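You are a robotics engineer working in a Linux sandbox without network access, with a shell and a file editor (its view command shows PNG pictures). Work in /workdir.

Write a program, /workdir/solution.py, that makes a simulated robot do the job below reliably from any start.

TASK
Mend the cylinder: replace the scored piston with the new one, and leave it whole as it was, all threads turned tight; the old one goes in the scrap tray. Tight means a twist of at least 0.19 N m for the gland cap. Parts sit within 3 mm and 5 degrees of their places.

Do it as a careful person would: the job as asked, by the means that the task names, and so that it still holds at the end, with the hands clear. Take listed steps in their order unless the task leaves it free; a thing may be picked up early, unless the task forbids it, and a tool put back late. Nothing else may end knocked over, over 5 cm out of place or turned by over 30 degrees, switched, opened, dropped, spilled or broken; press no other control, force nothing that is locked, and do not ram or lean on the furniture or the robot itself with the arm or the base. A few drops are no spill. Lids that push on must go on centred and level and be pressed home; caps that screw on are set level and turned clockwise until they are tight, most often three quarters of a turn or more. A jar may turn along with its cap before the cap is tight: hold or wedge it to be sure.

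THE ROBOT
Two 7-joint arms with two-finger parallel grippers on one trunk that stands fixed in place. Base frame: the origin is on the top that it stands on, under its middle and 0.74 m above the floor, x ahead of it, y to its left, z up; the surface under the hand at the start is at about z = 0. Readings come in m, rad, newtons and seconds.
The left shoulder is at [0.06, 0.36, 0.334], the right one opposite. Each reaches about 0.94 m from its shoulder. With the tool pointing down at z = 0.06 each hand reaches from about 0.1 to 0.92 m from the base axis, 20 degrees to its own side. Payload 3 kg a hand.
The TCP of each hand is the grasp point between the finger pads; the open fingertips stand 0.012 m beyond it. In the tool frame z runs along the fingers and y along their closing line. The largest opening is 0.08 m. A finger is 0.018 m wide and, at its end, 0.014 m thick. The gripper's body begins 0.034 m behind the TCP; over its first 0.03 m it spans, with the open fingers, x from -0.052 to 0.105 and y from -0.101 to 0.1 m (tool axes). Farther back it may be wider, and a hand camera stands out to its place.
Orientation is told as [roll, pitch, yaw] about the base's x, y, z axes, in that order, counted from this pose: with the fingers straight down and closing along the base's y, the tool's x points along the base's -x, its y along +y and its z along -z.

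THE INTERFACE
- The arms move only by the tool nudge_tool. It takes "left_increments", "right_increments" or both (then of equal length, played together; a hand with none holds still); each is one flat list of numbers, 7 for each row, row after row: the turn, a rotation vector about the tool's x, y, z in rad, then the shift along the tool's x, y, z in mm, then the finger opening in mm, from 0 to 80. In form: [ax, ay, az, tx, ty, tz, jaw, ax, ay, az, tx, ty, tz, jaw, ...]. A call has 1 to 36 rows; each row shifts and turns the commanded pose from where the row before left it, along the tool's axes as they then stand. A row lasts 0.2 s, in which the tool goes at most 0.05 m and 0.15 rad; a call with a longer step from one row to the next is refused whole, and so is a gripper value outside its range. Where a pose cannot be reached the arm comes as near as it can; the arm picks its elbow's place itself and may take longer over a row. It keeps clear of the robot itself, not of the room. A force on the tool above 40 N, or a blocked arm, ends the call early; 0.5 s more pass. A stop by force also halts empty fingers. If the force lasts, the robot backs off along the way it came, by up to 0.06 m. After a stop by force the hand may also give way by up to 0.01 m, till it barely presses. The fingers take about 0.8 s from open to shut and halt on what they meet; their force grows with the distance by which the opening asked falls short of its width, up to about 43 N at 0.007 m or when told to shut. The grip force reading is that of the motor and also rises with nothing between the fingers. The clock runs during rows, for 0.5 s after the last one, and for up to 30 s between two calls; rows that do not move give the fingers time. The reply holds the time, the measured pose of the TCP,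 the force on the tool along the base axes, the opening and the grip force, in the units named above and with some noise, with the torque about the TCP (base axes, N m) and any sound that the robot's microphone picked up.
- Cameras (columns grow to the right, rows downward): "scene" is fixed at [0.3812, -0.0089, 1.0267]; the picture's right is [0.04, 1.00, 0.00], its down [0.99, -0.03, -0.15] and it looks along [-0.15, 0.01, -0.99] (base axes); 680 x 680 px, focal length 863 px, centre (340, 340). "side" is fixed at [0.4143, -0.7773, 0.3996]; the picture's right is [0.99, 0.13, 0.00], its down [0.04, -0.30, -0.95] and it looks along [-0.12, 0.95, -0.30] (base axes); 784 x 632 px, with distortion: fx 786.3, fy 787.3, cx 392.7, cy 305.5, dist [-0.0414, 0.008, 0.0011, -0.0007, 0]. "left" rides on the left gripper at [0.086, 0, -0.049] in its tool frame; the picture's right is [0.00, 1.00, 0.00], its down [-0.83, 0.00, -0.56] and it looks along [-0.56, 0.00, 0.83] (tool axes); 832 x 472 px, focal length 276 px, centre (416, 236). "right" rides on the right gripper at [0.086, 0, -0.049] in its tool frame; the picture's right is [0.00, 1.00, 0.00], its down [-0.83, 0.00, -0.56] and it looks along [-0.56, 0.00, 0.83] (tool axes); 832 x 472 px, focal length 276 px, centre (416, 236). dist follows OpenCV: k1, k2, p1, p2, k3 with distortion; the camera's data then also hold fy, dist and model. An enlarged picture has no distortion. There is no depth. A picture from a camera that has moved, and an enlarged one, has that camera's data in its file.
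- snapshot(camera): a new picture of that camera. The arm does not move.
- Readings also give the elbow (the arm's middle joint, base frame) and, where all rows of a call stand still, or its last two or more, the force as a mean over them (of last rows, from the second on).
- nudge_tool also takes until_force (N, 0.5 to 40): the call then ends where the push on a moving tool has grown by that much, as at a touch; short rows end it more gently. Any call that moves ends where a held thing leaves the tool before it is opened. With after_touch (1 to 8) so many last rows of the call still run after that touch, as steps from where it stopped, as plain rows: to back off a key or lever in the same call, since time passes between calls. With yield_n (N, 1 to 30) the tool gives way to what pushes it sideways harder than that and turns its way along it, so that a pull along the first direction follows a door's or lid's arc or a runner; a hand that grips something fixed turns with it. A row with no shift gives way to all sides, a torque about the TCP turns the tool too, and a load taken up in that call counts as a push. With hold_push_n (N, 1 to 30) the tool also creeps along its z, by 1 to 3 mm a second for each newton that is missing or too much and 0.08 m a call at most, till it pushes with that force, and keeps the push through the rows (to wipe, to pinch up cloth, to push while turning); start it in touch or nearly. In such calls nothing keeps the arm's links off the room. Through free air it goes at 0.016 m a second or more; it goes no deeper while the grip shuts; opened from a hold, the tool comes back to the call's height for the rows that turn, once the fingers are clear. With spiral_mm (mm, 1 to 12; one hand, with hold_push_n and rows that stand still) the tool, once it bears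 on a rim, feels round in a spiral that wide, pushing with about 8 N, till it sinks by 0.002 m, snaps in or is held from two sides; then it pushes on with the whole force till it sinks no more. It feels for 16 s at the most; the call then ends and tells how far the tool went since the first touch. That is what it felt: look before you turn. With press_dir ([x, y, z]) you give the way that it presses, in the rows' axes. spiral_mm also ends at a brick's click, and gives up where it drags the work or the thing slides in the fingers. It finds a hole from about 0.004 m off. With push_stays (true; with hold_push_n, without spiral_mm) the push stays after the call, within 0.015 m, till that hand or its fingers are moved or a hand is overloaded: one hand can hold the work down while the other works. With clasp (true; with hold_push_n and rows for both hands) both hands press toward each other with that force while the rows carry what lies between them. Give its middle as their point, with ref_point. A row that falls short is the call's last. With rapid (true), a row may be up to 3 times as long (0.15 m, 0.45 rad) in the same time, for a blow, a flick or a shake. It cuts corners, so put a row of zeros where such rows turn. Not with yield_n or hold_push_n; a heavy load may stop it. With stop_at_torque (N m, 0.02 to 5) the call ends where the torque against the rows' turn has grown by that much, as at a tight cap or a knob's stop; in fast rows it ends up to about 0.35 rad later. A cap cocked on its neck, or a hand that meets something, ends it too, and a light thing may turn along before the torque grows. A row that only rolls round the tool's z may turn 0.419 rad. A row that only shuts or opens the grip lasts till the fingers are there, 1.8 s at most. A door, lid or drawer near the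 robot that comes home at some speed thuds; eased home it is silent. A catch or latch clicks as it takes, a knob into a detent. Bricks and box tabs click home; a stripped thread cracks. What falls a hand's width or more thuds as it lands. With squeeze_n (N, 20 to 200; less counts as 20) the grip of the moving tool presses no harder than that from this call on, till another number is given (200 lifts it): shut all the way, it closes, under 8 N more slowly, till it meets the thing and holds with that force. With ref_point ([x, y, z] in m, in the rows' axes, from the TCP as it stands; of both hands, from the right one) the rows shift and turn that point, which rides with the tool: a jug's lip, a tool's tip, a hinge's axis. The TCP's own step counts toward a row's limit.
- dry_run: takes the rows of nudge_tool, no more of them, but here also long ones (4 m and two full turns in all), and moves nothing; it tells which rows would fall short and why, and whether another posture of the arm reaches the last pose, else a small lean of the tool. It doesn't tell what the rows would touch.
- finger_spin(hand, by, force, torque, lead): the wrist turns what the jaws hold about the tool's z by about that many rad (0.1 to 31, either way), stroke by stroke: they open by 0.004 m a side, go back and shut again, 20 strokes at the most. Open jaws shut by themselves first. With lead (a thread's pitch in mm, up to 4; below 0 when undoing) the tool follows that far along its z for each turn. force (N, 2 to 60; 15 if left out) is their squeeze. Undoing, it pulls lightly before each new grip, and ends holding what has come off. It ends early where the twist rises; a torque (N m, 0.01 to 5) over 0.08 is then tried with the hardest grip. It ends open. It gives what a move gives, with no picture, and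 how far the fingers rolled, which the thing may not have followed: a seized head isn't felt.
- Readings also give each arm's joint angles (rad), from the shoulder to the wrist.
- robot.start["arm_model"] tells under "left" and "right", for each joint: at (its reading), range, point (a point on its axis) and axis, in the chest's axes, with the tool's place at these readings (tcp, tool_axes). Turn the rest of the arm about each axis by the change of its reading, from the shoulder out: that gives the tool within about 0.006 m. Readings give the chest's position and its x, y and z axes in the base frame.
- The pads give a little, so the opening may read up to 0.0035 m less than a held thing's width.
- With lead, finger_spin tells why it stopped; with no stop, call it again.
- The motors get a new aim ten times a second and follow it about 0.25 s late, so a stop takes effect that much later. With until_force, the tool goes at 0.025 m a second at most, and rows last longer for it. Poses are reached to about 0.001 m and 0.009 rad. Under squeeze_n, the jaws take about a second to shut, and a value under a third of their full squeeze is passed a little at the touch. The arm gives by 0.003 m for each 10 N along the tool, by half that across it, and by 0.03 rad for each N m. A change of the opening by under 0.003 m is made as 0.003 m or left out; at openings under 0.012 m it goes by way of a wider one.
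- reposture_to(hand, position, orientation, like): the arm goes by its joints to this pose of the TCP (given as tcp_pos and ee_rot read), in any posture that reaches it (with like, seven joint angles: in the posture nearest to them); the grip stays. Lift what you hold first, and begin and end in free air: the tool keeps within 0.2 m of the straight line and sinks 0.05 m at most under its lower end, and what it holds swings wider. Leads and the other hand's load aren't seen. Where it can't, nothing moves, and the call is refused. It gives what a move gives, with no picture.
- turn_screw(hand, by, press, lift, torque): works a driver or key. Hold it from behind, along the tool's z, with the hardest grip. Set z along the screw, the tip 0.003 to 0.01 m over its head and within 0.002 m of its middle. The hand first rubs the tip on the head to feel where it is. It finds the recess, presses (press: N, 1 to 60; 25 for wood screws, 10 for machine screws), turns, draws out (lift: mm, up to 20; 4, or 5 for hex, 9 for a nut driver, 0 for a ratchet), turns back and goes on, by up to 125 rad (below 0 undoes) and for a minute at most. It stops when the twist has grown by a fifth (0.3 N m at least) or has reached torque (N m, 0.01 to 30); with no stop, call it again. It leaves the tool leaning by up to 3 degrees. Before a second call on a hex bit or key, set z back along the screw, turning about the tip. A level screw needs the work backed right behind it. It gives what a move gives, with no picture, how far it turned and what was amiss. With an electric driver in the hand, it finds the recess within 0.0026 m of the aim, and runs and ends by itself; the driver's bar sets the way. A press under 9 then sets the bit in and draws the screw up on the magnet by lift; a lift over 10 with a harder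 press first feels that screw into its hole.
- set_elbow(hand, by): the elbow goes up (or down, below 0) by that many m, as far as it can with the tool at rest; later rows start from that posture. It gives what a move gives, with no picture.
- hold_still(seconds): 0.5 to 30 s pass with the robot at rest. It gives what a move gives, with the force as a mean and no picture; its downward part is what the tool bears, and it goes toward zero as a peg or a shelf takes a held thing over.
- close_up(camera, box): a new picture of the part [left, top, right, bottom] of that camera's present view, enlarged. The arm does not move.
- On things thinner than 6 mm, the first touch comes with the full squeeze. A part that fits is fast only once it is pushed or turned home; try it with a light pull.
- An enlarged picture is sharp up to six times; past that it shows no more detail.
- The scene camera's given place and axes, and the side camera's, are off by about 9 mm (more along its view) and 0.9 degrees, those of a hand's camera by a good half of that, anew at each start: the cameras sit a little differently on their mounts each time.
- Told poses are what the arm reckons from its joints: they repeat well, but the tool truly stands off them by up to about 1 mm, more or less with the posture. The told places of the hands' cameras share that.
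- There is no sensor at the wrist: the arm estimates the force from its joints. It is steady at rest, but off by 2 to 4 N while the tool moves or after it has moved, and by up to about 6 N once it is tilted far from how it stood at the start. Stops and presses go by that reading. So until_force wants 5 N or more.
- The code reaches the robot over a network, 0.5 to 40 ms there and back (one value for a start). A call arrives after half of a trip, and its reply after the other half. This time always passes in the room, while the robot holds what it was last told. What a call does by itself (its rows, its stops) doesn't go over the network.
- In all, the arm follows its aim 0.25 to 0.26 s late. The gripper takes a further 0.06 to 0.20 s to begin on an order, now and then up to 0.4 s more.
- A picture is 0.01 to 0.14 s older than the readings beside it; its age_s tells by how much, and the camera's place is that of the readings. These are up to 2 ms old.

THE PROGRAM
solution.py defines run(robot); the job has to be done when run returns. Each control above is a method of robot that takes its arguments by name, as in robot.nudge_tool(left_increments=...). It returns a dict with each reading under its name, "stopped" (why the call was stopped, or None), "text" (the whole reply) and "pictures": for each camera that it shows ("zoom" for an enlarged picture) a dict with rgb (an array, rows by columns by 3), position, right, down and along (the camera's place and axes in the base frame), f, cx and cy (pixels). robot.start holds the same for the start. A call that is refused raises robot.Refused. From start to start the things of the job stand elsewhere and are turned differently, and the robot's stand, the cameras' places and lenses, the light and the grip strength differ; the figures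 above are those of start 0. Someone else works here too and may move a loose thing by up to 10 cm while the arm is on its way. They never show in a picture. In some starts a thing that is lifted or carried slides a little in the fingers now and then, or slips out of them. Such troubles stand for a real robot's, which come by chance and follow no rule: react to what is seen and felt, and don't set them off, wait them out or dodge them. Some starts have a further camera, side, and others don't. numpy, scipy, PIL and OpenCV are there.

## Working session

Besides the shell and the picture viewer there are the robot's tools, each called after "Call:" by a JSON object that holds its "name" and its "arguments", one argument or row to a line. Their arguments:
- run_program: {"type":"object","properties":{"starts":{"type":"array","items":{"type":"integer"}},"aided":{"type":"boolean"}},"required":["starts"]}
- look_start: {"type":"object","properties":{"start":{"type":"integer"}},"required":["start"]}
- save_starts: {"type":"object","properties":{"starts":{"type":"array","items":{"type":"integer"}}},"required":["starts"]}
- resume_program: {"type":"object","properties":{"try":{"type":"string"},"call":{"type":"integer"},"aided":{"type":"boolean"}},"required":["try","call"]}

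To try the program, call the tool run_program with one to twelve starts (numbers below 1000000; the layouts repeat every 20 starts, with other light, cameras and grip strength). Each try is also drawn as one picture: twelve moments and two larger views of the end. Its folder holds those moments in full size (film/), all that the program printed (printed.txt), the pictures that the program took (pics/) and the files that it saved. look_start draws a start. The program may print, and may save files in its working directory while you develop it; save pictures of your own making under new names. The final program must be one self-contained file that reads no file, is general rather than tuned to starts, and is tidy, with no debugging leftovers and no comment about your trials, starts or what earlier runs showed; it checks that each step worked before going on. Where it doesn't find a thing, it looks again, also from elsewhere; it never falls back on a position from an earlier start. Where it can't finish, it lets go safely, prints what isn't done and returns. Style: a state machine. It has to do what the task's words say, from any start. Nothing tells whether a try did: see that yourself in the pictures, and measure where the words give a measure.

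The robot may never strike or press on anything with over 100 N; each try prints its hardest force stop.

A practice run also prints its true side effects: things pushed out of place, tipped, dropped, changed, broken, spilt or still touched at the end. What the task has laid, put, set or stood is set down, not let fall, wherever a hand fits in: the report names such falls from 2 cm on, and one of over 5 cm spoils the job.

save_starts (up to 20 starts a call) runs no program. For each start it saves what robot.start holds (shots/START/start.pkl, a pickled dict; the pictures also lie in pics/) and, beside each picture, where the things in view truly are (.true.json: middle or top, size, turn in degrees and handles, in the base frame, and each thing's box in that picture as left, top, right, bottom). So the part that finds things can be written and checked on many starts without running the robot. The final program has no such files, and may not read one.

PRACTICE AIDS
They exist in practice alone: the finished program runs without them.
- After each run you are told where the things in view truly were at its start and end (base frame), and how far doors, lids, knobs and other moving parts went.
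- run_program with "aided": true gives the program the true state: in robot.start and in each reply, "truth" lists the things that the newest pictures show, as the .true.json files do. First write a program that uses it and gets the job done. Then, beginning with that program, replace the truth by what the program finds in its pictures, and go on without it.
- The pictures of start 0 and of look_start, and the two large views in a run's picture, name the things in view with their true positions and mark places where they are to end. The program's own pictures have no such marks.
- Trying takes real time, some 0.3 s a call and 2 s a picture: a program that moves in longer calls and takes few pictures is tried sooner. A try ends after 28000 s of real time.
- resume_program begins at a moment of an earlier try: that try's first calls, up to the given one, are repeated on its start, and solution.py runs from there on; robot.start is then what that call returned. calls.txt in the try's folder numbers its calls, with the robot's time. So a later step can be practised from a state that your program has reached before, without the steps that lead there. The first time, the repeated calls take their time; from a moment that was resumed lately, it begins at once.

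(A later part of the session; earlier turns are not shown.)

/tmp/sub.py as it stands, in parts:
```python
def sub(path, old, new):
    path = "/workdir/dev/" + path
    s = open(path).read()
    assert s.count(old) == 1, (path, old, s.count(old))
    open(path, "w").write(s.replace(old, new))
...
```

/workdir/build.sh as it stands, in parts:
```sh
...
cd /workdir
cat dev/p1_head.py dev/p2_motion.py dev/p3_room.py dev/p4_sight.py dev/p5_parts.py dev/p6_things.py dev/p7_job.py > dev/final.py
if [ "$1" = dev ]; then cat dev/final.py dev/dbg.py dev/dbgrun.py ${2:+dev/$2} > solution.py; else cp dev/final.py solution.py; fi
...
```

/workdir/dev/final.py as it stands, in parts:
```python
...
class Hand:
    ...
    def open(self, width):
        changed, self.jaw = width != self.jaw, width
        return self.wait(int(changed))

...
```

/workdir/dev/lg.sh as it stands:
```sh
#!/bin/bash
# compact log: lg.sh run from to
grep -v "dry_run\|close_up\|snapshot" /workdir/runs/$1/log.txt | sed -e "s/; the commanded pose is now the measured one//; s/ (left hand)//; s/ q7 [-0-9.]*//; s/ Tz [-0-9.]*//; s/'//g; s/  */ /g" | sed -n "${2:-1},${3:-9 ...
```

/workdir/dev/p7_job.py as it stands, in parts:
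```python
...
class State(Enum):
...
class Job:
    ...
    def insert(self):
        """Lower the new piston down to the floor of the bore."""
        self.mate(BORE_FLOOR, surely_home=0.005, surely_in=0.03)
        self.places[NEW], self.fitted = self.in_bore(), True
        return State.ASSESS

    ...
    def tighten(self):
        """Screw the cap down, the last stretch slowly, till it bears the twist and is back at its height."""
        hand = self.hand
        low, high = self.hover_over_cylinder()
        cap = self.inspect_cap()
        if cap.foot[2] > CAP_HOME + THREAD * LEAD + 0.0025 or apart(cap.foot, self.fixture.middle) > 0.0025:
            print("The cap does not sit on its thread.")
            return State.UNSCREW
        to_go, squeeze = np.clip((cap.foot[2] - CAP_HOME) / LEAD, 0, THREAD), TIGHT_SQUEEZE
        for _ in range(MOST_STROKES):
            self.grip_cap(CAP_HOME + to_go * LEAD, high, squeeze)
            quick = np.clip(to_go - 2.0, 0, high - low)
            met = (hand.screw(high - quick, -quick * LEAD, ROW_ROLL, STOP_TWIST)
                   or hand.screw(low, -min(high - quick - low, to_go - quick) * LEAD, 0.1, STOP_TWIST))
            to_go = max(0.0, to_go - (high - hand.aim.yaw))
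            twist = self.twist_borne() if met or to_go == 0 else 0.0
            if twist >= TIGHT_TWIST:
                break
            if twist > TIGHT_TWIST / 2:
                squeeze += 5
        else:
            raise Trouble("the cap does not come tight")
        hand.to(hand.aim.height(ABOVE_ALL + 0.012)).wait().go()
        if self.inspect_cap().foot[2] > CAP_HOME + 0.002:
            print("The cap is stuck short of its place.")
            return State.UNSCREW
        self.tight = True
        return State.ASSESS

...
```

View /workdir/runs/028_start209/film.png

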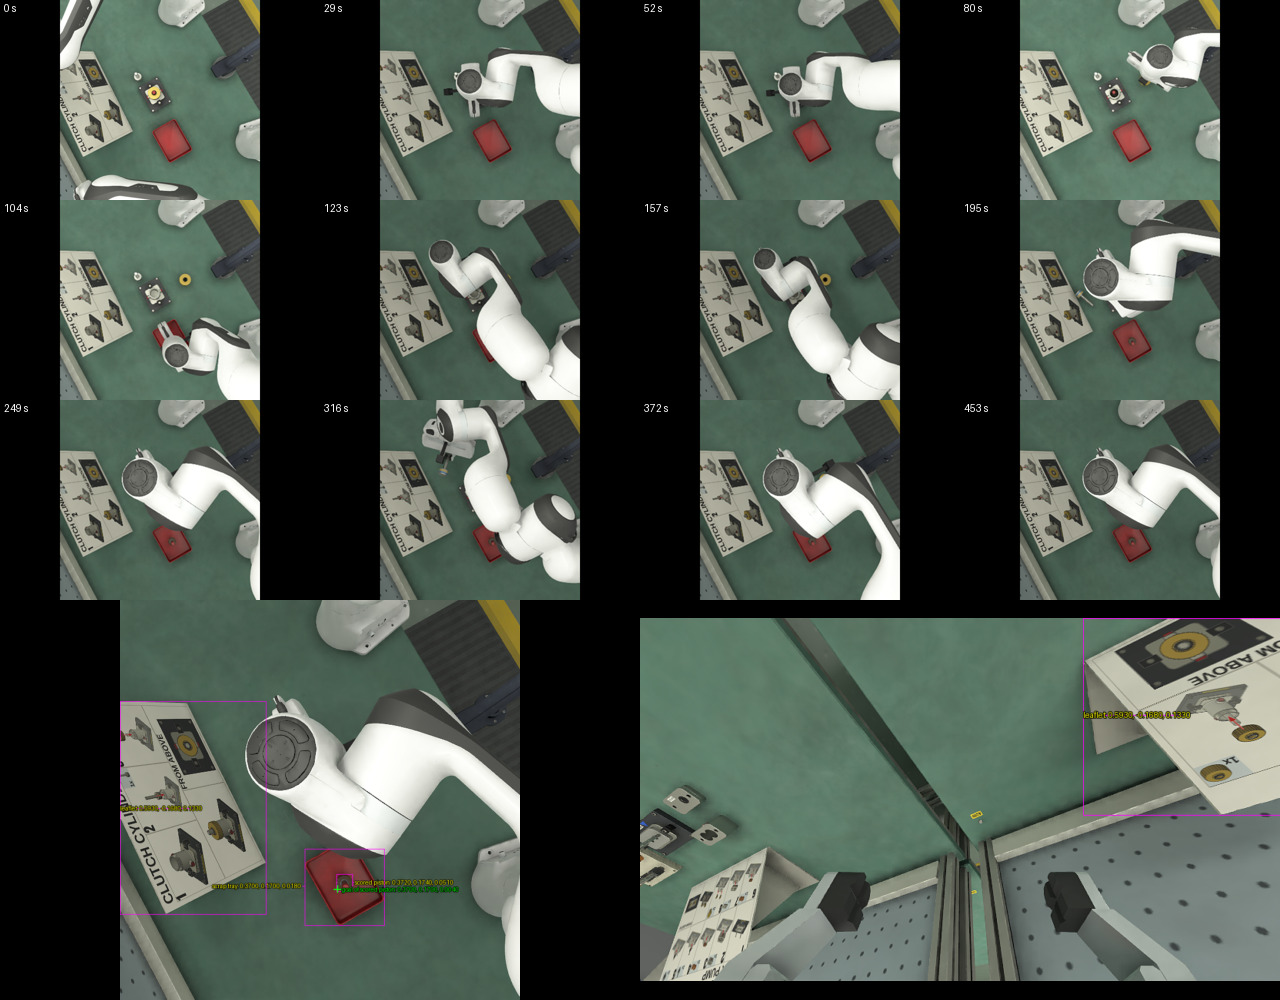

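```bash
cd /workdir; ls runs/028_start209 runs/028_start209/film; tail -22 runs/028_start209/calls.txt | cut -c1-260
```

```text
runs/028_start209:
calls.txt
film
film.png
pics
printed.txt
solution.py

runs/028_start209/film:
00_0s.png
01_29s.png
02_52s.png
03_80s.png
04_104s.png
05_123s.png
06_157s.png
07_195s.png
08_249s.png
09_316s.png
10_372s.png
11_453s.png
254 405.1 s nudge_tool
255 406.6 s nudge_tool
256 410.2 s nudge_tool
257 414.1 s nudge_tool
258 415.2 s nudge_tool
259 420.0 s nudge_tool
260 423.6 s nudge_tool
261 425.0 s nudge_tool
262 428.1 s nudge_tool
263 431.6 s nudge_tool
264 432.9 s nudge_tool
265 433.9 s nudge_tool
266 440.7 s nudge_tool
267 443.2 s nudge_tool
268 444.8 s nudge_tool
269 445.9 s nudge_tool
270 445.9 s snapshot
271 446.0 s close_up
272 452.3 s nudge_tool
273 452.3 s snapshot
274 452.4 s close_up
275 453.0 s close_up
```

```bash
cd /workdir; ls runs/028_start209/pics | tail -12; cat > /tmp/ends.py <<'E'
import sys, glob
from PIL import Image, ImageDraw
ds = sorted(glob.glob(sys.argv[1]))
W,H=420,250
im = Image.new("RGB",(W*3,H*((len(ds)+2)//3)))
for i,d in enumerate(ds):
    z = sorted(glob.glob(d+"/pics/*zoom*.png")+glob.glob(d+"/pics/*zoom*.jpg"))
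    a = Image.open(z[-3]).convert("RGB").resize((210,210)); b = Image.open(z[-2]).convert("RGB").resize((210,210))
    x,y=(i%3)*W,(i//3)*H
    im.paste(a,(x,y+20)); im.paste(b,(x+210,y+20)); ImageDraw.Draw(im).text((x+4,y+4), d)
im.save("pics/ends.png")
E
python3 /tmp/ends.py 'runs/028_*'
```

```text
289_zoom.json
289_zoom.png
309_left.json
309_left.png
310_zoom.json
310_zoom.png
312_left.json
312_left.png
313_zoom.json
313_zoom.png
314_zoom.json
314_zoom.png
```

View /workdir/pics/ends.png

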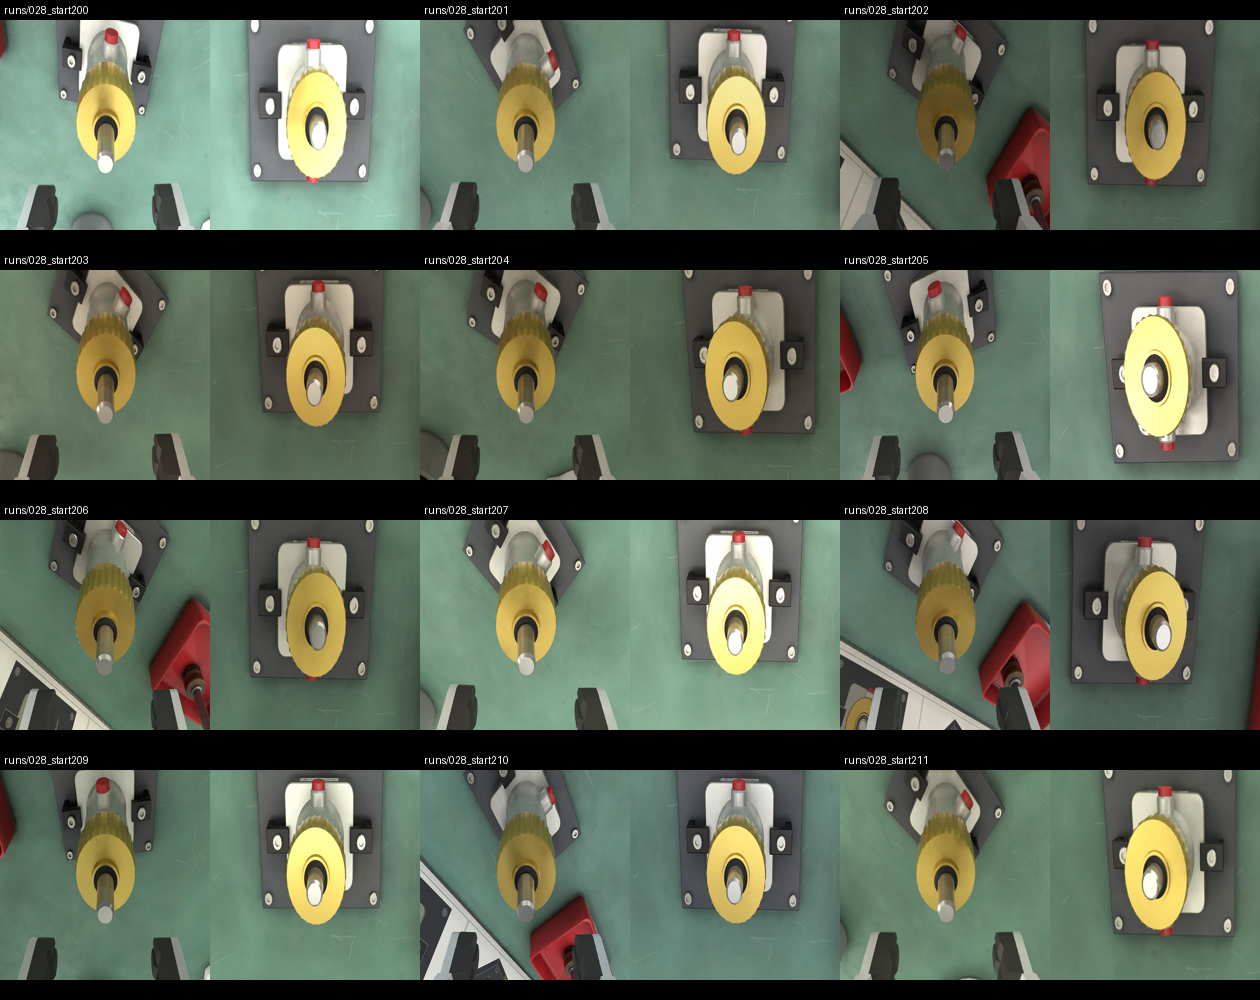

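```bash
cd /workdir; cp solution.py dev/clean_028.py; grep -n "XXX\|CHAOS\|^== " runs/027_start151/log.txt | cut -c1-200; dev/lg.sh 027_start151 | grep -n "fell short" 
```

```text
2:== prepare wanted None cpu 0.4
4:== assess wanted None cpu 0.4
8:== measure wanted None cpu 1.1
21:== assess wanted None cpu 2.4
28:== unscrew wanted None cpu 3.0
53:   CHAOS perch cap_off [0.0033 0.0023 0.    ] [ 0.1496 -0.0106]
54:   XXX Trouble('the held thing left the tool (injected)')
55:== recover wanted None cpu 3.7
57:== assess wanted None cpu 3.7
148:== take wanted gland cap cpu 26.7
165:== put_down wanted gland cap cpu 27.7
177:== assess wanted gland cap cpu 29.5
179:   XXX Stuck('the arm fell short')
180:== untangle wanted gland cap cpu 29.6
182:== assess wanted gland cap cpu 29.6
192:== take wanted scored piston cpu 30.5
205:   CHAOS perch old [0.0019 0.0006 0.    ] [0.0498 0.0041]
206:   XXX Trouble('the held thing left the tool (injected)')
207:== recover wanted scored piston cpu 30.7
209:== assess wanted scored piston cpu 30.7
408:== take wanted scored piston cpu 85.9
420:== scrap wanted scored piston cpu 86.5
429:== assess wanted scored piston cpu 86.9
439:== take wanted new piston cpu 88.0
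451:== insert wanted new piston cpu 88.5
458:   CHAOS perch new [-0.0024 -0.0032  0.    ] [ 0.0422 -0.0268]
459:   XXX Trouble('the held thing left the tool (injected)')
460:== recover wanted new piston cpu 88.5
462:== assess wanted new piston cpu 88.5
847:== take wanted new piston cpu 167.2
854:   XXX Trouble('the fingers met something on their way to the new piston')
855:== recover wanted new piston cpu 167.5
858:== assess wanted new piston cpu 167.5
1021:== take wanted new piston cpu 198.4
1028:   XXX Trouble('the new piston is not where it was')
1029:== recover wanted new piston cpu 199.1
1031:== assess wanted new piston cpu 199.1
1273:== take wanted new piston cpu 249.4
1280:   XXX Trouble('the new piston is not where it was')
1281:== recover wanted new piston cpu 250.2
1283:== assess wanted new piston cpu 250.2
1680:== take wanted new piston cpu 320.2
1692:== put_down wanted new piston cpu 321.0
1701:== assess wanted new piston cpu 322.6
1711:== take wanted new piston cpu 323.7
1723:== insert wanted new piston cpu 324.2
1730:== assess wanted new piston cpu 324.2
1738:== take wanted gland cap cpu 325.3
1750:== seat wanted gland cap cpu 325.9
1756:== tighten wanted gland cap cpu 325.9
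1782:== assess wanted gland cap cpu 327.1
145: XXX Stuck(the arm fell short)
```

```bash
cd /workdir; sed -n '165,181p;451,462p' runs/027_start151/log.txt | cut -c1-220; sed -n '462,847p' runs/027_start151/log.txt | grep -a "fit_jointly new\|!!!" | awk '{print}' | sort -t: -k1 | awk -F'score ' '{split($2,a," "); print a[1], $0}' | sort -rn | head -8 | cut -c1-200; sed -n '847,857p;1021,1030p;1273,1282p;1680,1692p' runs/027_start151/log.txt | cut -c1-220
```

```text
== put_down wanted gland cap cpu 27.7
67 dry_run left hand would fall short: row 4, 5, 6, 7 (row 4: the arm would meet the robot's body; short by 0.007 m and 0.052 rad; another posture of the arm rea
68 dry_run left hand would fall short: row 5, 6 (row 5: the arm would meet the robot's body; short by 0.137 m and 0.0 rad; another posture of the arm reaches the
69 dry_run every row is in reach
    choose  cost 6.15 pos [0.1804 0.0399 0.0241] yaw -3.53 pitch 0.89 grip (0.015, 0.054) then None 
70 l   t 127.9 [0.1804, 0.0397, 0.1589] [0.002, 0.888, 2.747] F [-1.1, 0.4, -2.5] Tz -0.17 op 0.0538 32.9 q7 -0.593  
   !!! gland cap world [ 0.288 -0.096  0.161] -> [0.178 0.04  0.145] rel [-0.012  0.001  0.008] -> [-0.012  0.001  0.007] tilt 24 yaw -119.0
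71 l   t 129.0 [0.1808, 0.0394, 0.0687] [0.004, 0.89, 2.747] F [-1.2, -1.5, -0.9] Tz 0.07 op 0.0538 32.9 q7 -0.117  
72 l  {'until_force': 6} t 132.1 [0.1809, 0.0392, 0.0368] [0.001, 0.888, 2.747] F [-0.7, -3.0, -1.3] Tz 0.08 op 0.0538 32.4 q7 0.051 stopped in row 13 (left hand): TOUCH 
   !!! gland cap world [0.179 0.039 0.055] -> [0.178 0.039 0.023] rel [-0.012  0.001  0.007] -> [-0.012  0.001  0.007] tilt 16 yaw -117.0
73 l   t 135.8 [0.1807, 0.0396, 0.1537] [0.003, 0.887, 2.749] F [-0.7, -0.9, -1.9] Tz -0.14 op 0.0698 0.1 q7 0.288  
   !!! gland cap world [0.178 0.039 0.023] -> [0.178 0.033 0.013] rel [-0.012  0.001  0.007] -> [-0.109  0.007  0.089] tilt 0 yaw -119.0
== assess wanted gland cap cpu 29.5
74 l   t 139.9 [0.2343, 0.0089, 0.2545] [0.431, -0.03, -1.99] F [-1.4, -0.8, -0.4] Tz -0.12 op 0.0797 0.0 q7 2.059  
   XXX Stuck('the arm fell short')
== untangle wanted gland cap cpu 29.6
75 l reposture_to {'hand': 'left', 'position': [0.3, -0.03, 0.36], 'orientation': [0.0, 0.18, 0.0], 'like': [0.52, 0.04, 0.1, 1.99, -0.0, 1.11, 0.63]} t 144.8 [0.3002, -0.0301, 0.3593] [-0.001, 0.18, 0.002] F [0.8, 1.7, 
== insert wanted new piston cpu 88.5
151 l   t 274.9 [0.2843, -0.1008, 0.2399] [0.002, -0.005, 0.0] F [0.3, 0.8, -1.6] Tz -0.04 op 0.0141 36.0 q7 1.126  
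152 l   t 276.0 [0.2851, -0.1063, 0.1845] [0.026, 0.039, -0.002] F [-0.9, -0.4, 1.2] Tz 0.11 op 0.0141 36.3 q7 1.119  
   !!! new piston world [ 0.284 -0.101  0.207] -> [ 0.283 -0.106  0.152] rel [ 0.    -0.     0.033] -> [ 0.001 -0.001  0.033] tilt 3 yaw -131.0
153 l  {'until_force': 5} t 278.7 [0.2853, -0.1065, 0.1666] [0.026, 0.039, -0.002] F [1.2, -0.2, 2.6] Tz 0.01 op 0.0141 35.7 q7 1.124 stopped in row 11 (left hand): TOUCH 
154 l   t 282.2 [0.285, -0.1063, 0.2273] [0.024, 0.037, 0.0] F [-1.2, 1.5, 0.5] Tz -0.09 op 0.0 28.1 q7 1.107  
   !!! new piston world [ 0.283 -0.106  0.134] -> [ 0.295 -0.088  0.124] rel [ 0.001 -0.     0.033] -> [-0.014  0.016  0.103] tilt 23 yaw -128.0
   CHAOS perch new [-0.0024 -0.0032  0.    ] [ 0.0422 -0.0268]
   XXX Trouble('the held thing left the tool (injected)')
== recover wanted new piston cpu 88.5
155 l   t 282.9 [0.285, -0.1063, 0.2273] [0.024, 0.037, 0.0] F [-1.1, 1.4, 0.6] Tz -0.09 op 0.0 27.8 q7 1.107  
== assess wanted new piston cpu 88.5
0.69     fit_jointly new piston foot [ 0.2859 -0.107   0.0856] axis [0.09 0.64 0.77] tilt 40 score 0.69 centre [ 0.2901 -0.0772  0.1217]
0.69     fit_jointly new piston foot [ 0.2857 -0.107   0.0859] axis [0.1  0.64 0.76] tilt 40 score 0.69 centre [ 0.2904 -0.077   0.1218]
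0.68     fit_jointly new piston foot [ 0.2852 -0.1006  0.0851] axis [0.12 0.22 0.97] tilt 15 score 0.68 centre [ 0.2906 -0.0901  0.1306]
0.67     fit_jointly new piston foot [ 0.2831 -0.1012  0.0821] axis [0.24 0.3  0.92] tilt 23 score 0.67 centre [ 0.2944 -0.0871  0.1255]
0.67     fit_jointly new piston foot [ 0.283  -0.1012  0.0823] axis [0.24 0.3  0.92] tilt 23 score 0.67 centre [ 0.2945 -0.0871  0.1256]
== take wanted new piston cpu 167.2
197 dry_run every row is in reach
    choose  cost 0.06 pos [ 0.2848 -0.1006  0.106 ] yaw 0.00 pitch 0.00 grip (0.08, 0.014) then None 
198 l   t 375.4 [0.2849, -0.1007, 0.1581] [0.004, 0.004, 0.0] F [-1.5, 0.2, -0.2] Tz -0.16 op 0.08 0.0 q7 1.15  
199 l   t 376.8 [0.2849, -0.1006, 0.1581] [0.002, 0.004, 0.0] F [-1.5, 0.1, -0.2] Tz -0.16 op 0.0301 0.0 q7 1.15  
200 l  {'until_force': 7.0} t 378.9 [0.2828, -0.1006, 0.1401] [0.004, 0.005, 0.0] F [-3.5, 0.0, 0.9] Tz -0.15 op 0.0301 0.1 q7 1.164 stopped in row 8 (left hand): TOUCH 
   !!! new piston world [ 0.295 -0.088  0.124] -> [ 0.297 -0.086  0.123] rel [-0.01   0.013  0.034] -> [-0.014  0.015  0.017] tilt 28 yaw -127.0
   XXX Trouble('the fingers met something on their way to the new piston')
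== recover wanted new piston cpu 167.5
201 l   t 379.7 [0.2831, -0.1009, 0.1405] [0.004, 0.005, 0.0] F [-5.7, 0.2, 1.3] Tz -0.01 op 0.0301 0.1 q7 1.162  
202 l   t 380.4 [0.2852, -0.101, 0.1469] [0.002, 0.004, 0.0] F [-0.2, 0.8, -2.4] Tz -0.03 op 0.0301 0.1 q7 1.157  
== take wanted new piston cpu 198.4
221 dry_run every row is in reach
    choose  cost 0.67 pos [ 0.3034 -0.0768  0.1577] yaw -2.23 pitch -0.36 grip (0.08, 0.014) then None 
222 l   t 421.4 [0.3039, -0.0769, 0.2097] [0.002, -0.358, -2.234] F [0.7, 0.9, 1.0] Tz 0.0 op 0.08 0.1 q7 -1.682  
223 snapshot {'camera': 'left'}
224 close_up {'camera': 'left', 'box': [263, 68, 539, 344]}
    fit_level new piston foot [ 0.2853 -0.1015  0.0841] axis [0.25 0.3  0.92] tilt 23 score 0.43 centre [ 0.297  -0.0873  0.1274]
   XXX Trouble('the new piston is not where it was')
== recover wanted new piston cpu 199.1
225 l   t 422.4 [0.3039, -0.077, 0.2096] [0.0, -0.358, -2.232] F [0.6, 0.9, 1.1] Tz 0.0 op 0.08 0.1 q7 -1.681  
== take wanted new piston cpu 249.4
252 dry_run every row is in reach
    choose  cost 1.02 pos [ 0.3059 -0.0721  0.1538] yaw -2.23 pitch -0.18 grip (0.08, 0.014) then None 
253 l   t 487.0 [0.306, -0.0729, 0.2062] [0.002, -0.18, -2.236] F [0.7, 1.5, 0.4] Tz -0.11 op 0.08 0.1 q7 -1.422  
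254 snapshot {'camera': 'left'}
255 close_up {'camera': 'left', 'box': [273, 101, 533, 361]}
    fit_level new piston foot [ 0.2852 -0.1031  0.0832] axis [0.28 0.38 0.88] tilt 28 score 0.49 centre [ 0.2984 -0.0854  0.1247]
   XXX Trouble('the new piston is not where it was')
== recover wanted new piston cpu 250.2
256 l   t 488.0 [0.3059, -0.0727, 0.2063] [0.002, -0.18, -2.234] F [0.6, 1.5, 0.4] Tz -0.11 op 0.08 0.1 q7 -1.421  
== take wanted new piston cpu 320.2
299 dry_run every row is in reach
    choose  cost 1.11 pos [ 0.3055 -0.076   0.1567] yaw -2.28 pitch 0.00 grip (0.08, 0.014) then None 
300 l   t 577.2 [0.3055, -0.0762, 0.2083] [0.0, -0.004, -2.283] F [0.4, -0.4, 1.5] Tz 0.02 op 0.08 0.1 q7 -1.201  
301 snapshot {'camera': 'left'}
302 close_up {'camera': 'left', 'box': [279, 125, 529, 375]}
    fit_level new piston foot [ 0.2836 -0.103   0.0844] axis [0.27 0.33 0.9 ] tilt 25 score 0.54 centre [ 0.2963 -0.0874  0.1269]
303 l   t 578.4 [0.3056, -0.0761, 0.2084] [0.0, -0.003, -2.255] F [-0.1, 0.3, 1.4] Tz 0.05 op 0.08 0.1 q7 -1.175  
304 l   t 579.9 [0.3056, -0.0761, 0.2084] [0.0, -0.003, -2.255] F [-0.1, 0.3, 1.3] Tz 0.05 op 0.0301 0.2 q7 -1.175  
305 l  {'until_force': 7.0} t 585.0 [0.3054, -0.0769, 0.1571] [0.0, -0.003, -2.255] F [-1.8, 2.0, 1.5] Tz 0.08 op 0.0301 0.0 q7 -1.093  
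306 l  {'squeeze_n': 200} t 586.1 [0.3053, -0.0769, 0.1571] [-0.002, -0.003, -2.255] F [-2.0, 2.0, 1.7] Tz 0.06 op 0.0134 36.5 q7 -1.093  
307 l   t 587.5 [0.305, -0.0764, 0.2161] [0.0, -0.002, -2.255] F [-0.1, 1.2, -3.6] Tz -0.12 op 0.0134 35.9 q7 -1.182  
== put_down wanted new piston cpu 321.0
```

```bash
cd /workdir; cat dev/show.py; ls runs/027_start151/*.pkl | sed 's/.*\///' | tr '\n' ' '
```

```text
"""show.py run first_call last_call [cols]: the pictures of a stretch of a run, cropped to the middle if zoomed"""
import sys; sys.path.insert(0,'/workdir/dev')
from vt import *
ims=[]
for spec in sys.argv[1:]:
    run,a,b=spec.split(':'); d='/workdir/runs/'+run
    fs=sorted(glob.glob(d+'/v*.pkl'))
    mat=np.median(log_colours(load(fs[0])["cam"]["rgb"][:236]),axis=(0,1))
    for f in fs:
        n=int(os.path.basename(f)[1:4])
        if int(a)<=n<=int(b):
            v=load(f); view=View(v['cam'],mat,np.zeros(6)); im=v['cam']['rgb'][:,:,::-1].copy(); cl=classes(view)
            im=np.hstack([im[:,130:702],cl[:,130:702]]); cv2.putText(im,f'{run} {n}',(5,30),0,1,(255,0,255),2); ims.append(im)
sheet(ims,3,640)
v003_assess.pkl v004_assess.pkl v007_measure.pkl v008_measure.pkl v010_measure.pkl v011_measure.pkl v012_measure.pkl v013_measure.pkl v015_assess.pkl v016_assess.pkl v017_assess.pkl v019_unscrew.pkl v020_unscrew.pkl v041_assess.pkl v042_assess.pkl v043_assess.pkl v044_assess.pkl v045_assess.pkl v046_assess.pkl v047_assess.pkl v048_assess.pkl v049_assess.pkl v052_assess.pkl v053_assess.pkl v054_assess.pkl v057_take.pkl v058_take.pkl v060_take.pkl v061_take.pkl v077_assess.pkl v078_assess.pkl v079_assess.pkl v080_assess.pkl v081_assess.pkl v093_assess.pkl v094_assess.pkl v095_assess.pkl v096_assess.pkl v097_assess.pkl v098_assess.pkl v099_assess.pkl v100_assess.pkl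 v103_assess.pkl v104_assess.pkl v105_assess.pkl v106_assess.pkl v109_assess.pkl v110_assess.pkl v111_assess.pkl v112_assess.pkl v113_assess.pkl v114_assess.pkl v115_assess.pkl v118_assess.pkl v119_assess.pkl v120_assess.pkl v123_take.pkl v124_take.pkl v132_scrap.pkl v137_assess.pkl v138_assess.pkl v139_assess.pkl v140_assess.pkl v141_assess.pkl v144_take.pkl v145_take.pkl v157_assess.pkl v158_assess.pkl v159_assess.pkl v160_assess.pkl v161_assess.pkl v162_assess.pkl v163_assess.pkl v164_assess.pkl v165_assess.pkl v168_assess.pkl v169_assess.pkl v170_assess.pkl v171_assess.pkl v172_assess.pkl v173_assess.pkl v176_assess.pkl v177_assess.pkl v178_assess.pkl v179_assess.pkl v180_assess.pkl v181_assess.pkl v184_assess.pkl v185_assess.pkl v186_assess.pkl v187_assess.pkl v188_assess.pkl v191_assess.pkl v192_assess.pkl v193_assess.pkl v194_assess.pkl v195_assess.pkl v196_assess.pkl v204_assess.pkl v205_assess.pkl v206_assess.pkl v207_assess.pkl v208_assess.pkl v209_assess.pkl v210_assess.pkl v211_assess.pkl v212_assess.pkl v215_assess.pkl v216_assess.pkl v217_assess.pkl v218_assess.pkl v219_assess.pkl v220_assess.pkl v223_take.pkl v224_take.pkl v227_assess.pkl v228_assess.pkl v229_assess.pkl v230_assess.pkl v231_assess.pkl v232_assess.pkl v233_assess.pkl v234_assess.pkl v235_assess.pkl v238_assess.pkl v239_assess.pkl v240_assess.pkl v241_assess.pkl v242_assess.pkl v243_assess.pkl v246_assess.pkl v247_assess.pkl v248_assess.pkl v249_assess.pkl v250_assess.pkl v251_assess.pkl v254_take.pkl v255_take.pkl v258_assess.pkl v259_assess.pkl v260_assess.pkl v261_assess.pkl v262_assess.pkl v263_assess.pkl v264_assess.pkl v265_assess.pkl v266_assess.pkl v269_assess.pkl v270_assess.pkl v271_assess.pkl v272_assess.pkl v273_assess.pkl v274_assess.pkl v277_assess.pkl v278_assess.pkl v279_assess.pkl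 v280_assess.pkl v281_assess.pkl v282_assess.pkl v285_assess.pkl v286_assess.pkl v287_assess.pkl v288_assess.pkl v289_assess.pkl v290_assess.pkl v293_assess.pkl v294_assess.pkl v295_assess.pkl v296_assess.pkl v297_assess.pkl v298_assess.pkl v301_take.pkl v302_take.pkl v314_assess.pkl v315_assess.pkl v316_assess.pkl v317_assess.pkl v318_assess.pkl v321_take.pkl v322_take.pkl v334_assess.pkl v335_assess.pkl v336_assess.pkl v337_assess.pkl v340_take.pkl v341_take.pkl v352_tighten.pkl v353_tighten.pkl v371_tighten.pkl v372_tighten.pkl v374_assess.pkl v375_assess.pkl v376_assess.pkl 
```

```bash
cd /workdir; grep -h "held thing left" runs/02[3-8]_*/printed.txt | grep -v injected | sed 's/ (left hand).*//' | sort | uniq -c | sort -rn; ls -d runs/02[3-8]_* | wc -l; grep -l "SCRAP.*held thing left" runs/*/printed.txt
```

```text
     11 TAKE: stopped in row 4
      8 TAKE: stopped in row 5
      1 UNSCREW: stopped in row 3
      1 TAKE: stopped in row 8
      1 TAKE: stopped in row 6
      1 INSERT: stopped in row 27
      1 INSERT: stopped in row 1
55
runs/015_start10/printed.txt
runs/015_start11/printed.txt
runs/015_start15/printed.txt
runs/015_start18/printed.txt
runs/015_start5/printed.txt
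runs/015_start7/printed.txt
runs/017_start0/printed.txt
runs/017_start1/printed.txt
runs/017_start15/printed.txt
runs/017_start2/printed.txt
runs/017_start3/printed.txt
runs/017_start5/printed.txt
runs/017_start7/printed.txt
runs/018_start11/printed.txt
runs/018_start12/printed.txt
runs/018_start14/printed.txt
runs/018_start16/printed.txt
runs/018_start17/printed.txt
runs/018_start19/printed.txt
runs/018_start2/printed.txt
runs/018_start24/printed.txt
runs/018_start6/printed.txt
runs/018_start9/printed.txt
runs/019_start0/printed.txt
runs/019_start19/printed.txt
runs/019_start3/printed.txt
runs/019_start7/printed.txt
runs/020_start21/printed.txt
runs/020_start23/printed.txt
runs/020_start26/printed.txt
runs/020_start28/printed.txt
runs/020_start32/printed.txt
runs/020_start33/printed.txt
```

```bash
cd /workdir; grep -a -h "stopped in row" runs/02[3-7]_*/log.txt | grep -v "TOUCH\|torque grew\|held thing left" | cut -c1-330 | head -20; echo; grep -a -l "stopped in row.*40 N\|force limit\|above" runs/02[3-7]_*/log.txt
```

```text
116 l  {'until_force': 8} t 176.0 [0.336, 0.0004, 0.0939] [0.002, -0.001, -0.002] F [0.4, -0.6, -1.6] Tz 0.03 op 0.0542 34.9 q7 0.431 stopped in row 22 (left hand): the force on the tool passed its limit at 40 N (the readings are from after the stop); the commanded pose is now the measured one ['stops so far: 1, the hardest at 4
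400 l  {'until_force': 8} t 737.3 [0.3357, -0.051, 0.0942] [-0.003, 0.0, 0.002] F [0.2, -0.8, -3.1] Tz 0.07 op 0.0537 39.7 q7 0.471 stopped in row 22 (left hand): the force on the tool passed its limit at 40 N (the readings are from after the stop); the commanded pose is now the measured one ['stops so far: 1, the hardest at 40 
78 l  {'hold_push_n': 10, 'spiral_mm': 4.0, 'press_dir': [-0.0, 0.0, 1.0]} t 135.3 [0.3366, -0.0495, 0.1062] [0.002, 0.004, 0.0] F [-0.4, 0.8, 1.4] Tz 0.05 op 0.0138 41.4 q7 1.381 stopped in row 9 (left hand): it sank and bears again, or is held from two sides; the commanded pose is now the measured one ['the left tool went sinc
97 l  {'hold_push_n': 10, 'spiral_mm': 4.0, 'press_dir': [0.0, 0.0, 1.0]} t 165.5 [0.3344, -0.0001, 0.093] [0.0, 0.0, -0.003] F [0.6, -0.9, 1.1] Tz 0.21 op 0.0544 38.0 q7 0.412 stopped in row 9 (left hand): it sank and bears again, or is held from two sides; the commanded pose is now the measured one ['the left tool went since t
97 l  {'until_force': 8} t 179.2 [0.2862, 0.0005, 0.0946] [-0.003, -0.003, 0.389] F [0.4, 0.5, -0.3] Tz 0.09 op 0.0543 40.8 q7 1.436 stopped in row 22 (left hand): the force on the tool passed its limit at 40 N (the readings are from after the stop); the commanded pose is now the measured one ['stops so far: 1, the hardest at 40
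108 l  {'hold_push_n': 10, 'spiral_mm': 4.0, 'press_dir': [0.0, -0.0, 1.0]} t 178.9 [0.2852, 0.0005, 0.0937] [0.005, 0.007, -0.006] F [-1.5, 1.6, -1.2] Tz -0.02 op 0.0542 31.5 q7 1.073 stopped in row 9 (left hand): it sank and bears again, or is held from two sides; the commanded pose is now the measured one ['the left tool went
97 l  {'hold_push_n': 10, 'spiral_mm': 4.0, 'press_dir': [-0.0, 0.0, 1.0]} t 165.5 [0.2843, -0.1, 0.0945] [0.002, -0.002, -0.002] F [0.8, -0.6, 0.7] Tz 0.09 op 0.0544 24.4 q7 0.576 stopped in row 9 (left hand): it sank and bears again, or is held from two sides; the commanded pose is now the measured one ['the left tool went sin
100 l  {'hold_push_n': 10, 'spiral_mm': 4.0, 'press_dir': [0.0, 0.0, 1.0]} t 173.6 [0.3324, -0.0502, 0.0941] [0.018, -0.002, -0.004] F [-1.6, 0.5, 2.9] Tz 0.08 op 0.0539 23.7 q7 0.464 stopped in row 9 (left hand): it sank and bears again, or is held from two sides; the commanded pose is now the measured one ['the left tool went 
83 l  {'hold_push_n': 10, 'spiral_mm': 4.0, 'press_dir': [0.0, -0.0, 1.0]} t 136.2 [0.3348, -0.0502, 0.1059] [0.003, -0.008, -0.005] F [0.1, 2.1, 1.7] Tz 0.01 op 0.0138 28.9 q7 1.407 stopped in row 9 (left hand): it sank and bears again, or is held from two sides; the commanded pose is now the measured one ['the left tool went s
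177 l  {'hold_push_n': 10, 'spiral_mm': 4.0, 'press_dir': [-0.0, 0.0, 1.0]} t 232.9 [0.3342, -0.0001, 0.0934] [-0.002, 0.0, -0.005] F [0.5, 0.0, -1.0] Tz 0.2 op 0.0542 38.8 q7 0.281 stopped in row 9 (left hand): it sank and bears again, or is held from two sides; the commanded pose is now the measured one ['the left tool went si
112 l  {'hold_push_n': 10, 'spiral_mm': 4.0, 'press_dir': [0.0, 0.0, 1.0]} t 195.4 [0.2848, 0.0501, 0.0943] [-0.002, -0.002, -0.012] F [0.5, -0.4, 2.2] Tz 0.23 op 0.0534 41.3 q7 0.937 stopped in row 9 (left hand): it sank and bears again, or is held from two sides; the commanded pose is now the measured one ['the left tool went 
273 l  {'hold_push_n': 10, 'spiral_mm': 4.0, 'press_dir': [-0.0, -0.0, 1.0]} t 461.2 [0.2855, -0.0001, 0.0942] [0.002, 0.003, -0.403] F [-0.1, -0.1, 1.2] Tz -0.24 op 0.0534 37.6 q7 -0.028 stopped in row 9 (left hand): it sank and bears again, or is held from two sides; the commanded pose is now the measured one ['the left tool w
116 l  {'hold_push_n': 10, 'spiral_mm': 4.0, 'press_dir': [0.0, 0.0, 1.0]} t 207.3 [0.335, -0.0499, 0.1075] [0.002, 0.0, 0.0] F [0.3, 1.0, 3.0] Tz -0.03 op 0.0141 33.2 q7 0.586 stopped in row 9 (left hand): it sank and bears again, or is held from two sides; the commanded pose is now the measured one ['the left tool went since t

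runs/023_start101/log.txt
runs/023_start112/log.txt
runs/024_start120/log.txt
```

```bash
cd /workdir; for r in 023_start101 023_start112 024_start120; do echo "## $r"; grep -a -B5 -A12 "passed its limit" runs/$r/log.txt | grep -av "dry_run\|close_up\|snapshot" | sed -e "s/; the commanded pose is now the measured one//; s/ (left hand)//" | cut -c1-250; done; echo; grep -a -A6 "^== seat" runs/026_start14[0-5]/log.txt | grep -a "until_force" | cut -c1-200
```

```text
## 023_start101
113 l   t 168.3 [0.1801, 0.0407, 0.1505] [0.0, -0.001, -0.001] F [-0.5, -0.2, -2.0] Tz 0.0 op 0.0542 34.6 q7 0.661  
== seat wanted gland cap cpu 13.0
    choose  cost 1.23 pos [0.3361 0.0007 0.0935] yaw 0.00 pitch 0.00 grip (0.015, 0.054) then None 
115 l   t 171.1 [0.3362, 0.0001, 0.1505] [0.0, -0.003, -0.001] F [-1.1, -0.1, -0.3] Tz 0.16 op 0.0542 35.3 q7 0.653  
116 l  {'until_force': 8} t 176.0 [0.336, 0.0004, 0.0939] [0.002, -0.001, -0.002] F [0.4, -0.6, -1.6] Tz 0.03 op 0.0542 34.9 q7 0.431 stopped in row 22: the force on the tool passed its limit at 40 N (the readings are from after the stop) ['stops so 
117 l   t 178.1 [0.336, 0.0006, 0.147] [0.002, -0.003, -0.002] F [0.4, 0.0, -1.4] Tz 0.17 op 0.0703 0.0 q7 0.621  ['stops so far: 1, the hardest at 40 N']
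== tighten wanted gland cap cpu 13.1
118 l   t 179.8 [0.336, 0.0006, 0.1469] [0.002, -0.003, -0.002] F [0.5, 0.0, -1.3] Tz 0.15 op 0.0801 0.0 q7 0.62  ['stops so far: 1, the hardest at 40 N']
    cap_on_cylinder  foot [0.3346 0.0005 0.08  ] axis [0. 0. 1.] tilt 0 score 0.94 
121 l   t 182.2 [0.3359, 0.0007, 0.1476] [-0.002, -0.003, 1.157] F [0.0, 0.0, -0.7] Tz -0.13 op 0.07 0.1 q7 1.552  ['stops so far: 1, the hardest at 40 N']
122 l  {'until_force': 7.0} t 187.3 [0.3355, 0.0004, 0.0945] [-0.002, -0.003, 1.155] F [-0.2, 0.0, 0.8] Tz 0.14 op 0.07 0.1 q7 1.44  ['stops so far: 1, the hardest at 40 N']
123 l  {'squeeze_n': 24} t 189.2 [0.335, 0.0005, 0.0943] [0.0, -0.003, 1.155] F [-3.5, 2.0, 3.0] Tz 0.16 op 0.0539 21.0 q7 1.44  ['stops so far: 1, the hardest at 40 N']
124 l  {'stop_at_torque': 0.3} t 192.3 [0.3349, 0.0005, 0.0929] [0.0, 0.0, 2.342] F [-5.3, -0.5, 0.4] Tz -0.19 op 0.0539 21.2 q7 -3.157  ['stops so far: 1, the hardest at 40 N']
125 l   t 196.4 [0.336, 0.0007, 0.0929] [0.0, -0.004, 1.164] F [-0.1, 0.5, -2.2] Tz -0.01 op 0.0651 0.1 q7 1.292  ['stops so far: 1, the hardest at 40 N']
126 l  {'squeeze_n': 24} t 198.1 [0.3356, 0.001, 0.0927] [0.002, -0.002, 1.155] F [-3.2, 3.3, 0.3] Tz -0.01 op 0.0539 21.1 q7 1.285  ['stops so far: 1, the hardest at 40 N']
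## 023_start112
397 l   t 729.7 [0.1797, -0.0416, 0.1503] [0.004, 0.002, 0.004] F [-0.3, -0.8, -1.5] Tz 0.0 op 0.0538 40.5 q7 0.967  
== seat wanted gland cap cpu 23.2
    choose  cost 1.23 pos [ 0.335  -0.051   0.0935] yaw 0.00 pitch 0.00 grip (0.015, 0.054) then None 
399 l   t 732.4 [0.3353, -0.0512, 0.1501] [-0.003, -0.002, 0.004] F [-1.2, -1.5, -1.6] Tz 0.01 op 0.0538 40.2 q7 0.6  
400 l  {'until_force': 8} t 737.3 [0.3357, -0.051, 0.0942] [-0.003, 0.0, 0.002] F [0.2, -0.8, -3.1] Tz 0.07 op 0.0537 39.7 q7 0.471 stopped in row 22: the force on the tool passed its limit at 40 N (the readings are from after the stop) ['stops so fa
401 l   t 739.2 [0.3354, -0.0511, 0.1463] [-0.003, 0.0, 0.002] F [-1.0, -0.9, -1.3] Tz -0.03 op 0.0697 0.1 q7 0.588  ['stops so far: 1, the hardest at 40 N']
== tighten wanted gland cap cpu 23.3
402 l   t 741.1 [0.3353, -0.051, 0.1477] [-0.003, 0.0, 0.002] F [-1.6, -1.2, -1.5] Tz -0.06 op 0.0797 0.1 q7 0.592  ['stops so far: 1, the hardest at 40 N']
    cap_on_cylinder  foot [ 0.3342 -0.0518  0.0804] axis [0. 0. 1.] tilt 0 score 0.94 
405 l   t 743.4 [0.3349, -0.0508, 0.1475] [-0.004, 0.002, 1.189] F [-1.4, -1.3, 0.7] Tz -0.07 op 0.0697 0.0 q7 1.616  ['stops so far: 1, the hardest at 40 N']
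406 l  {'until_force': 7.0} t 748.5 [0.3356, -0.0512, 0.0943] [-0.004, 0.002, 1.189] F [-0.4, -0.3, -0.3] Tz 0.03 op 0.0697 0.0 q7 1.524  ['stops so far: 1, the hardest at 40 N']
407 l  {'squeeze_n': 24} t 749.8 [0.3355, -0.0512, 0.0943] [-0.004, 0.002, 1.189] F [-0.5, -0.3, 0.0] Tz 0.03 op 0.0537 23.8 q7 1.524  ['stops so far: 1, the hardest at 40 N']
408 l  {'stop_at_torque': 0.3} t 752.9 [0.3358, -0.051, 0.0931] [0.0, 0.0, 2.372] F [0.3, 0.5, -1.2] Tz -0.11 op 0.0537 23.9 q7 -3.093  ['stops so far: 1, the hardest at 40 N']
409 l   t 756.8 [0.3351, -0.0507, 0.093] [-0.005, -0.002, 1.196] F [-0.3, 0.0, -1.1] Tz 0.03 op 0.0647 0.1 q7 1.401  ['stops so far: 1, the hardest at 40 N']
410 l  {'squeeze_n': 24} t 758.1 [0.3353, -0.0508, 0.093] [-0.006, -0.002, 1.185] F [-0.4, -0.6, -1.2] Tz 0.03 op 0.0536 23.3 q7 1.391  ['stops so far: 1, the hardest at 40 N']
## 024_start120
94 l   t 171.5 [0.42, -0.0798, 0.1511] [-0.003, -0.003, 0.391] F [0.6, -0.3, -4.1] Tz -0.08 op 0.0543 41.2 q7 1.292  
== seat wanted gland cap cpu 8.2
    choose  cost 1.22 pos [0.2852 0.0009 0.0935] yaw 0.39 pitch 0.00 grip (0.015, 0.054) then None 
96 l   t 174.3 [0.2849, 0.001, 0.15] [-0.005, -0.005, 0.391] F [1.7, -0.5, -3.6] Tz -0.22 op 0.0543 41.3 q7 1.405  
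97 l  {'until_force': 8} t 179.2 [0.2862, 0.0005, 0.0946] [-0.003, -0.003, 0.389] F [0.4, 0.5, -0.3] Tz 0.09 op 0.0543 40.8 q7 1.436 stopped in row 22: the force on the tool passed its limit at 40 N (the readings are from after the stop) ['stops so f
98 l   t 181.1 [0.286, 0.0012, 0.1469] [-0.005, -0.003, 0.389] F [1.0, 0.6, -3.4] Tz -0.09 op 0.0705 0.1 q7 1.401  ['stops so far: 1, the hardest at 40 N']
== tighten wanted gland cap cpu 8.3
99 l   t 182.8 [0.286, 0.0012, 0.147] [-0.003, -0.003, 0.389] F [0.8, 1.9, -3.3] Tz -0.07 op 0.08 0.1 q7 1.401  ['stops so far: 1, the hardest at 40 N']
    cap_on_cylinder  foot [0.2849 0.0006 0.0785] axis [0. 0. 1.] tilt 0 score 0.94 
102 l   t 184.7 [0.2854, 0.0005, 0.147] [-0.005, -0.005, 0.763] F [1.2, 1.4, -2.6] Tz -0.04 op 0.0699 0.1 q7 1.782  ['stops so far: 1, the hardest at 40 N']
103 l  {'until_force': 7.0} t 189.8 [0.2857, 0.0001, 0.0941] [-0.005, -0.005, 0.763] F [1.3, -0.8, 0.7] Tz 0.04 op 0.0699 0.1 q7 1.824  ['stops so far: 1, the hardest at 40 N']
104 l  {'squeeze_n': 24} t 191.4 [0.2854, 0.0004, 0.0939] [-0.003, -0.005, 0.763] F [0.7, 0.0, 0.4] Tz 0.02 op 0.0543 24.3 q7 1.824  ['stops so far: 1, the hardest at 40 N']
105 l  {'stop_at_torque': 0.3} t 196.1 [0.2847, 0.0007, 0.0925] [-0.002, 0.0, 1.949] F [-2.7, 1.5, -0.1] Tz 0.09 op 0.0543 24.0 q7 -2.937  ['stops so far: 1, the hardest at 40 N']
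106 l   t 200.4 [0.2862, 0.0004, 0.0929] [-0.009, -0.002, 0.77] F [0.5, 0.6, -0.7] Tz -0.03 op 0.0654 0.1 q7 1.826  ['stops so far: 1, the hardest at 40 N']
107 l  {'squeeze_n': 24} t 201.7 [0.2859, 0.0008, 0.0929] [-0.005, -0.002, 0.768] F [-0.3, 0.8, 0.0] Tz -0.01 op 0.0543 24.2 q7 1.824  ['stops so far: 1, the hardest at 40 N']

runs/026_start140/log.txt-108 l  {'until_force': 8} t 171.4 [0.2843, 0.0003, 0.095] [0.0, 0.0, 0.002] F [-1.1, 0.9, -0.2] Tz 0.2 op 0.0537 34.6 q7 1.054 stopped in row 22 (left hand): TOUCH 
runs/026_start141/log.txt-176 l  {'until_force': 8} t 230.2 [0.335, -0.0012, 0.1003] [-0.002, 0.004, -0.005] F [-1.2, 0.1, -1.7] Tz 0.22 op 0.0542 39.0 q7 0.297 stopped in row 18 (left hand): TOUCH 
runs/026_start141/log.txt-178 l  {'until_force': 8} t 234.1 [0.3342, -0.0001, 0.0934] [-0.002, 0.0, -0.005] F [0.6, 0.1, -0.7] Tz 0.18 op 0.0542 39.1 q7 0.281 stopped in row 3 (left hand): TOUCH 
runs/026_start142/log.txt-116 l  {'until_force': 8} t 183.4 [0.284, 0.0005, 0.0936] [0.0, 0.002, -0.389] F [0.1, 0.9, -0.3] Tz 0.21 op 0.054 40.1 q7 0.726 stopped in row 23 (left hand): TOUCH 
runs/026_start143/log.txt-127 l  {'until_force': 8} t 195.7 [0.335, -0.0506, 0.0935] [0.0, 0.0, 0.004] F [1.7, 0.1, 0.8] Tz 0.13 op 0.0545 27.6 q7 1.143 stopped in row 23 (left hand): TOUCH 
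runs/026_start144/log.txt-128 l  {'until_force': 8} t 180.7 [0.2822, -0.1003, 0.0998] [0.003, 0.001, 0.002] F [-0.6, 1.3, -2.0] Tz -0.12 op 0.0543 41.5 q7 0.654 stopped in row 20 (left hand): TOUCH 
runs/026_start144/log.txt-130 l  {'until_force': 8} t 199.4 [0.2818, -0.0998, 0.094] [0.004, -0.005, -0.012] F [0.4, -2.4, -1.8] Tz -0.1 op 0.0543 41.1 q7 0.611 stopped in row 3 (left hand): TOUCH 
runs/026_start145/log.txt-102 l  {'until_force': 8} t 166.5 [0.2361, -0.0998, 0.0931] [0.002, 0.002, -0.001] F [1.1, -0.6, -0.5] Tz 0.26 op 0.0534 38.8 q7 1.634 stopped in row 23 (left hand): TOUCH 
```

```bash
cd /workdir; cat /tmp/sub.py; python3 - <<'E'
import sys; sys.path.insert(0,'/tmp')
from sub import sub
sub("p7_job.py", """            return State.UNSCREW
        self.tight = True
""", """            return State.UNSCREW
        print(f"The cap is down and bears a twist of {twist:.2f} N m.")
        self.tight = True
""")
E
./build.sh dev; python3 /tmp/b.py | grep -c choose; ./build.sh; python3 /tmp/lint.py; diff solution.py dev/clean_028.py
```

```text
def sub(path, old, new):
    path = "/workdir/dev/" + path
    s = open(path).read()
    assert s.count(old) == 1, (path, old, s.count(old))
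    open(path, "w").write(s.replace(old, new))
def between(path, start, end, new):
    path = "/workdir/dev/" + path
    s = open(path).read()
    assert s.count(start) == 1, (start, s.count(start))
    a = s.index(start); b = s.index(end, a + 1)
    open(path, "w").write(s[:a] + new + s[b:])
built
20
built
1431 lines
1028d1027
<         print(f"The cap is down and bears a twist of {twist:.2f} N m.")
```

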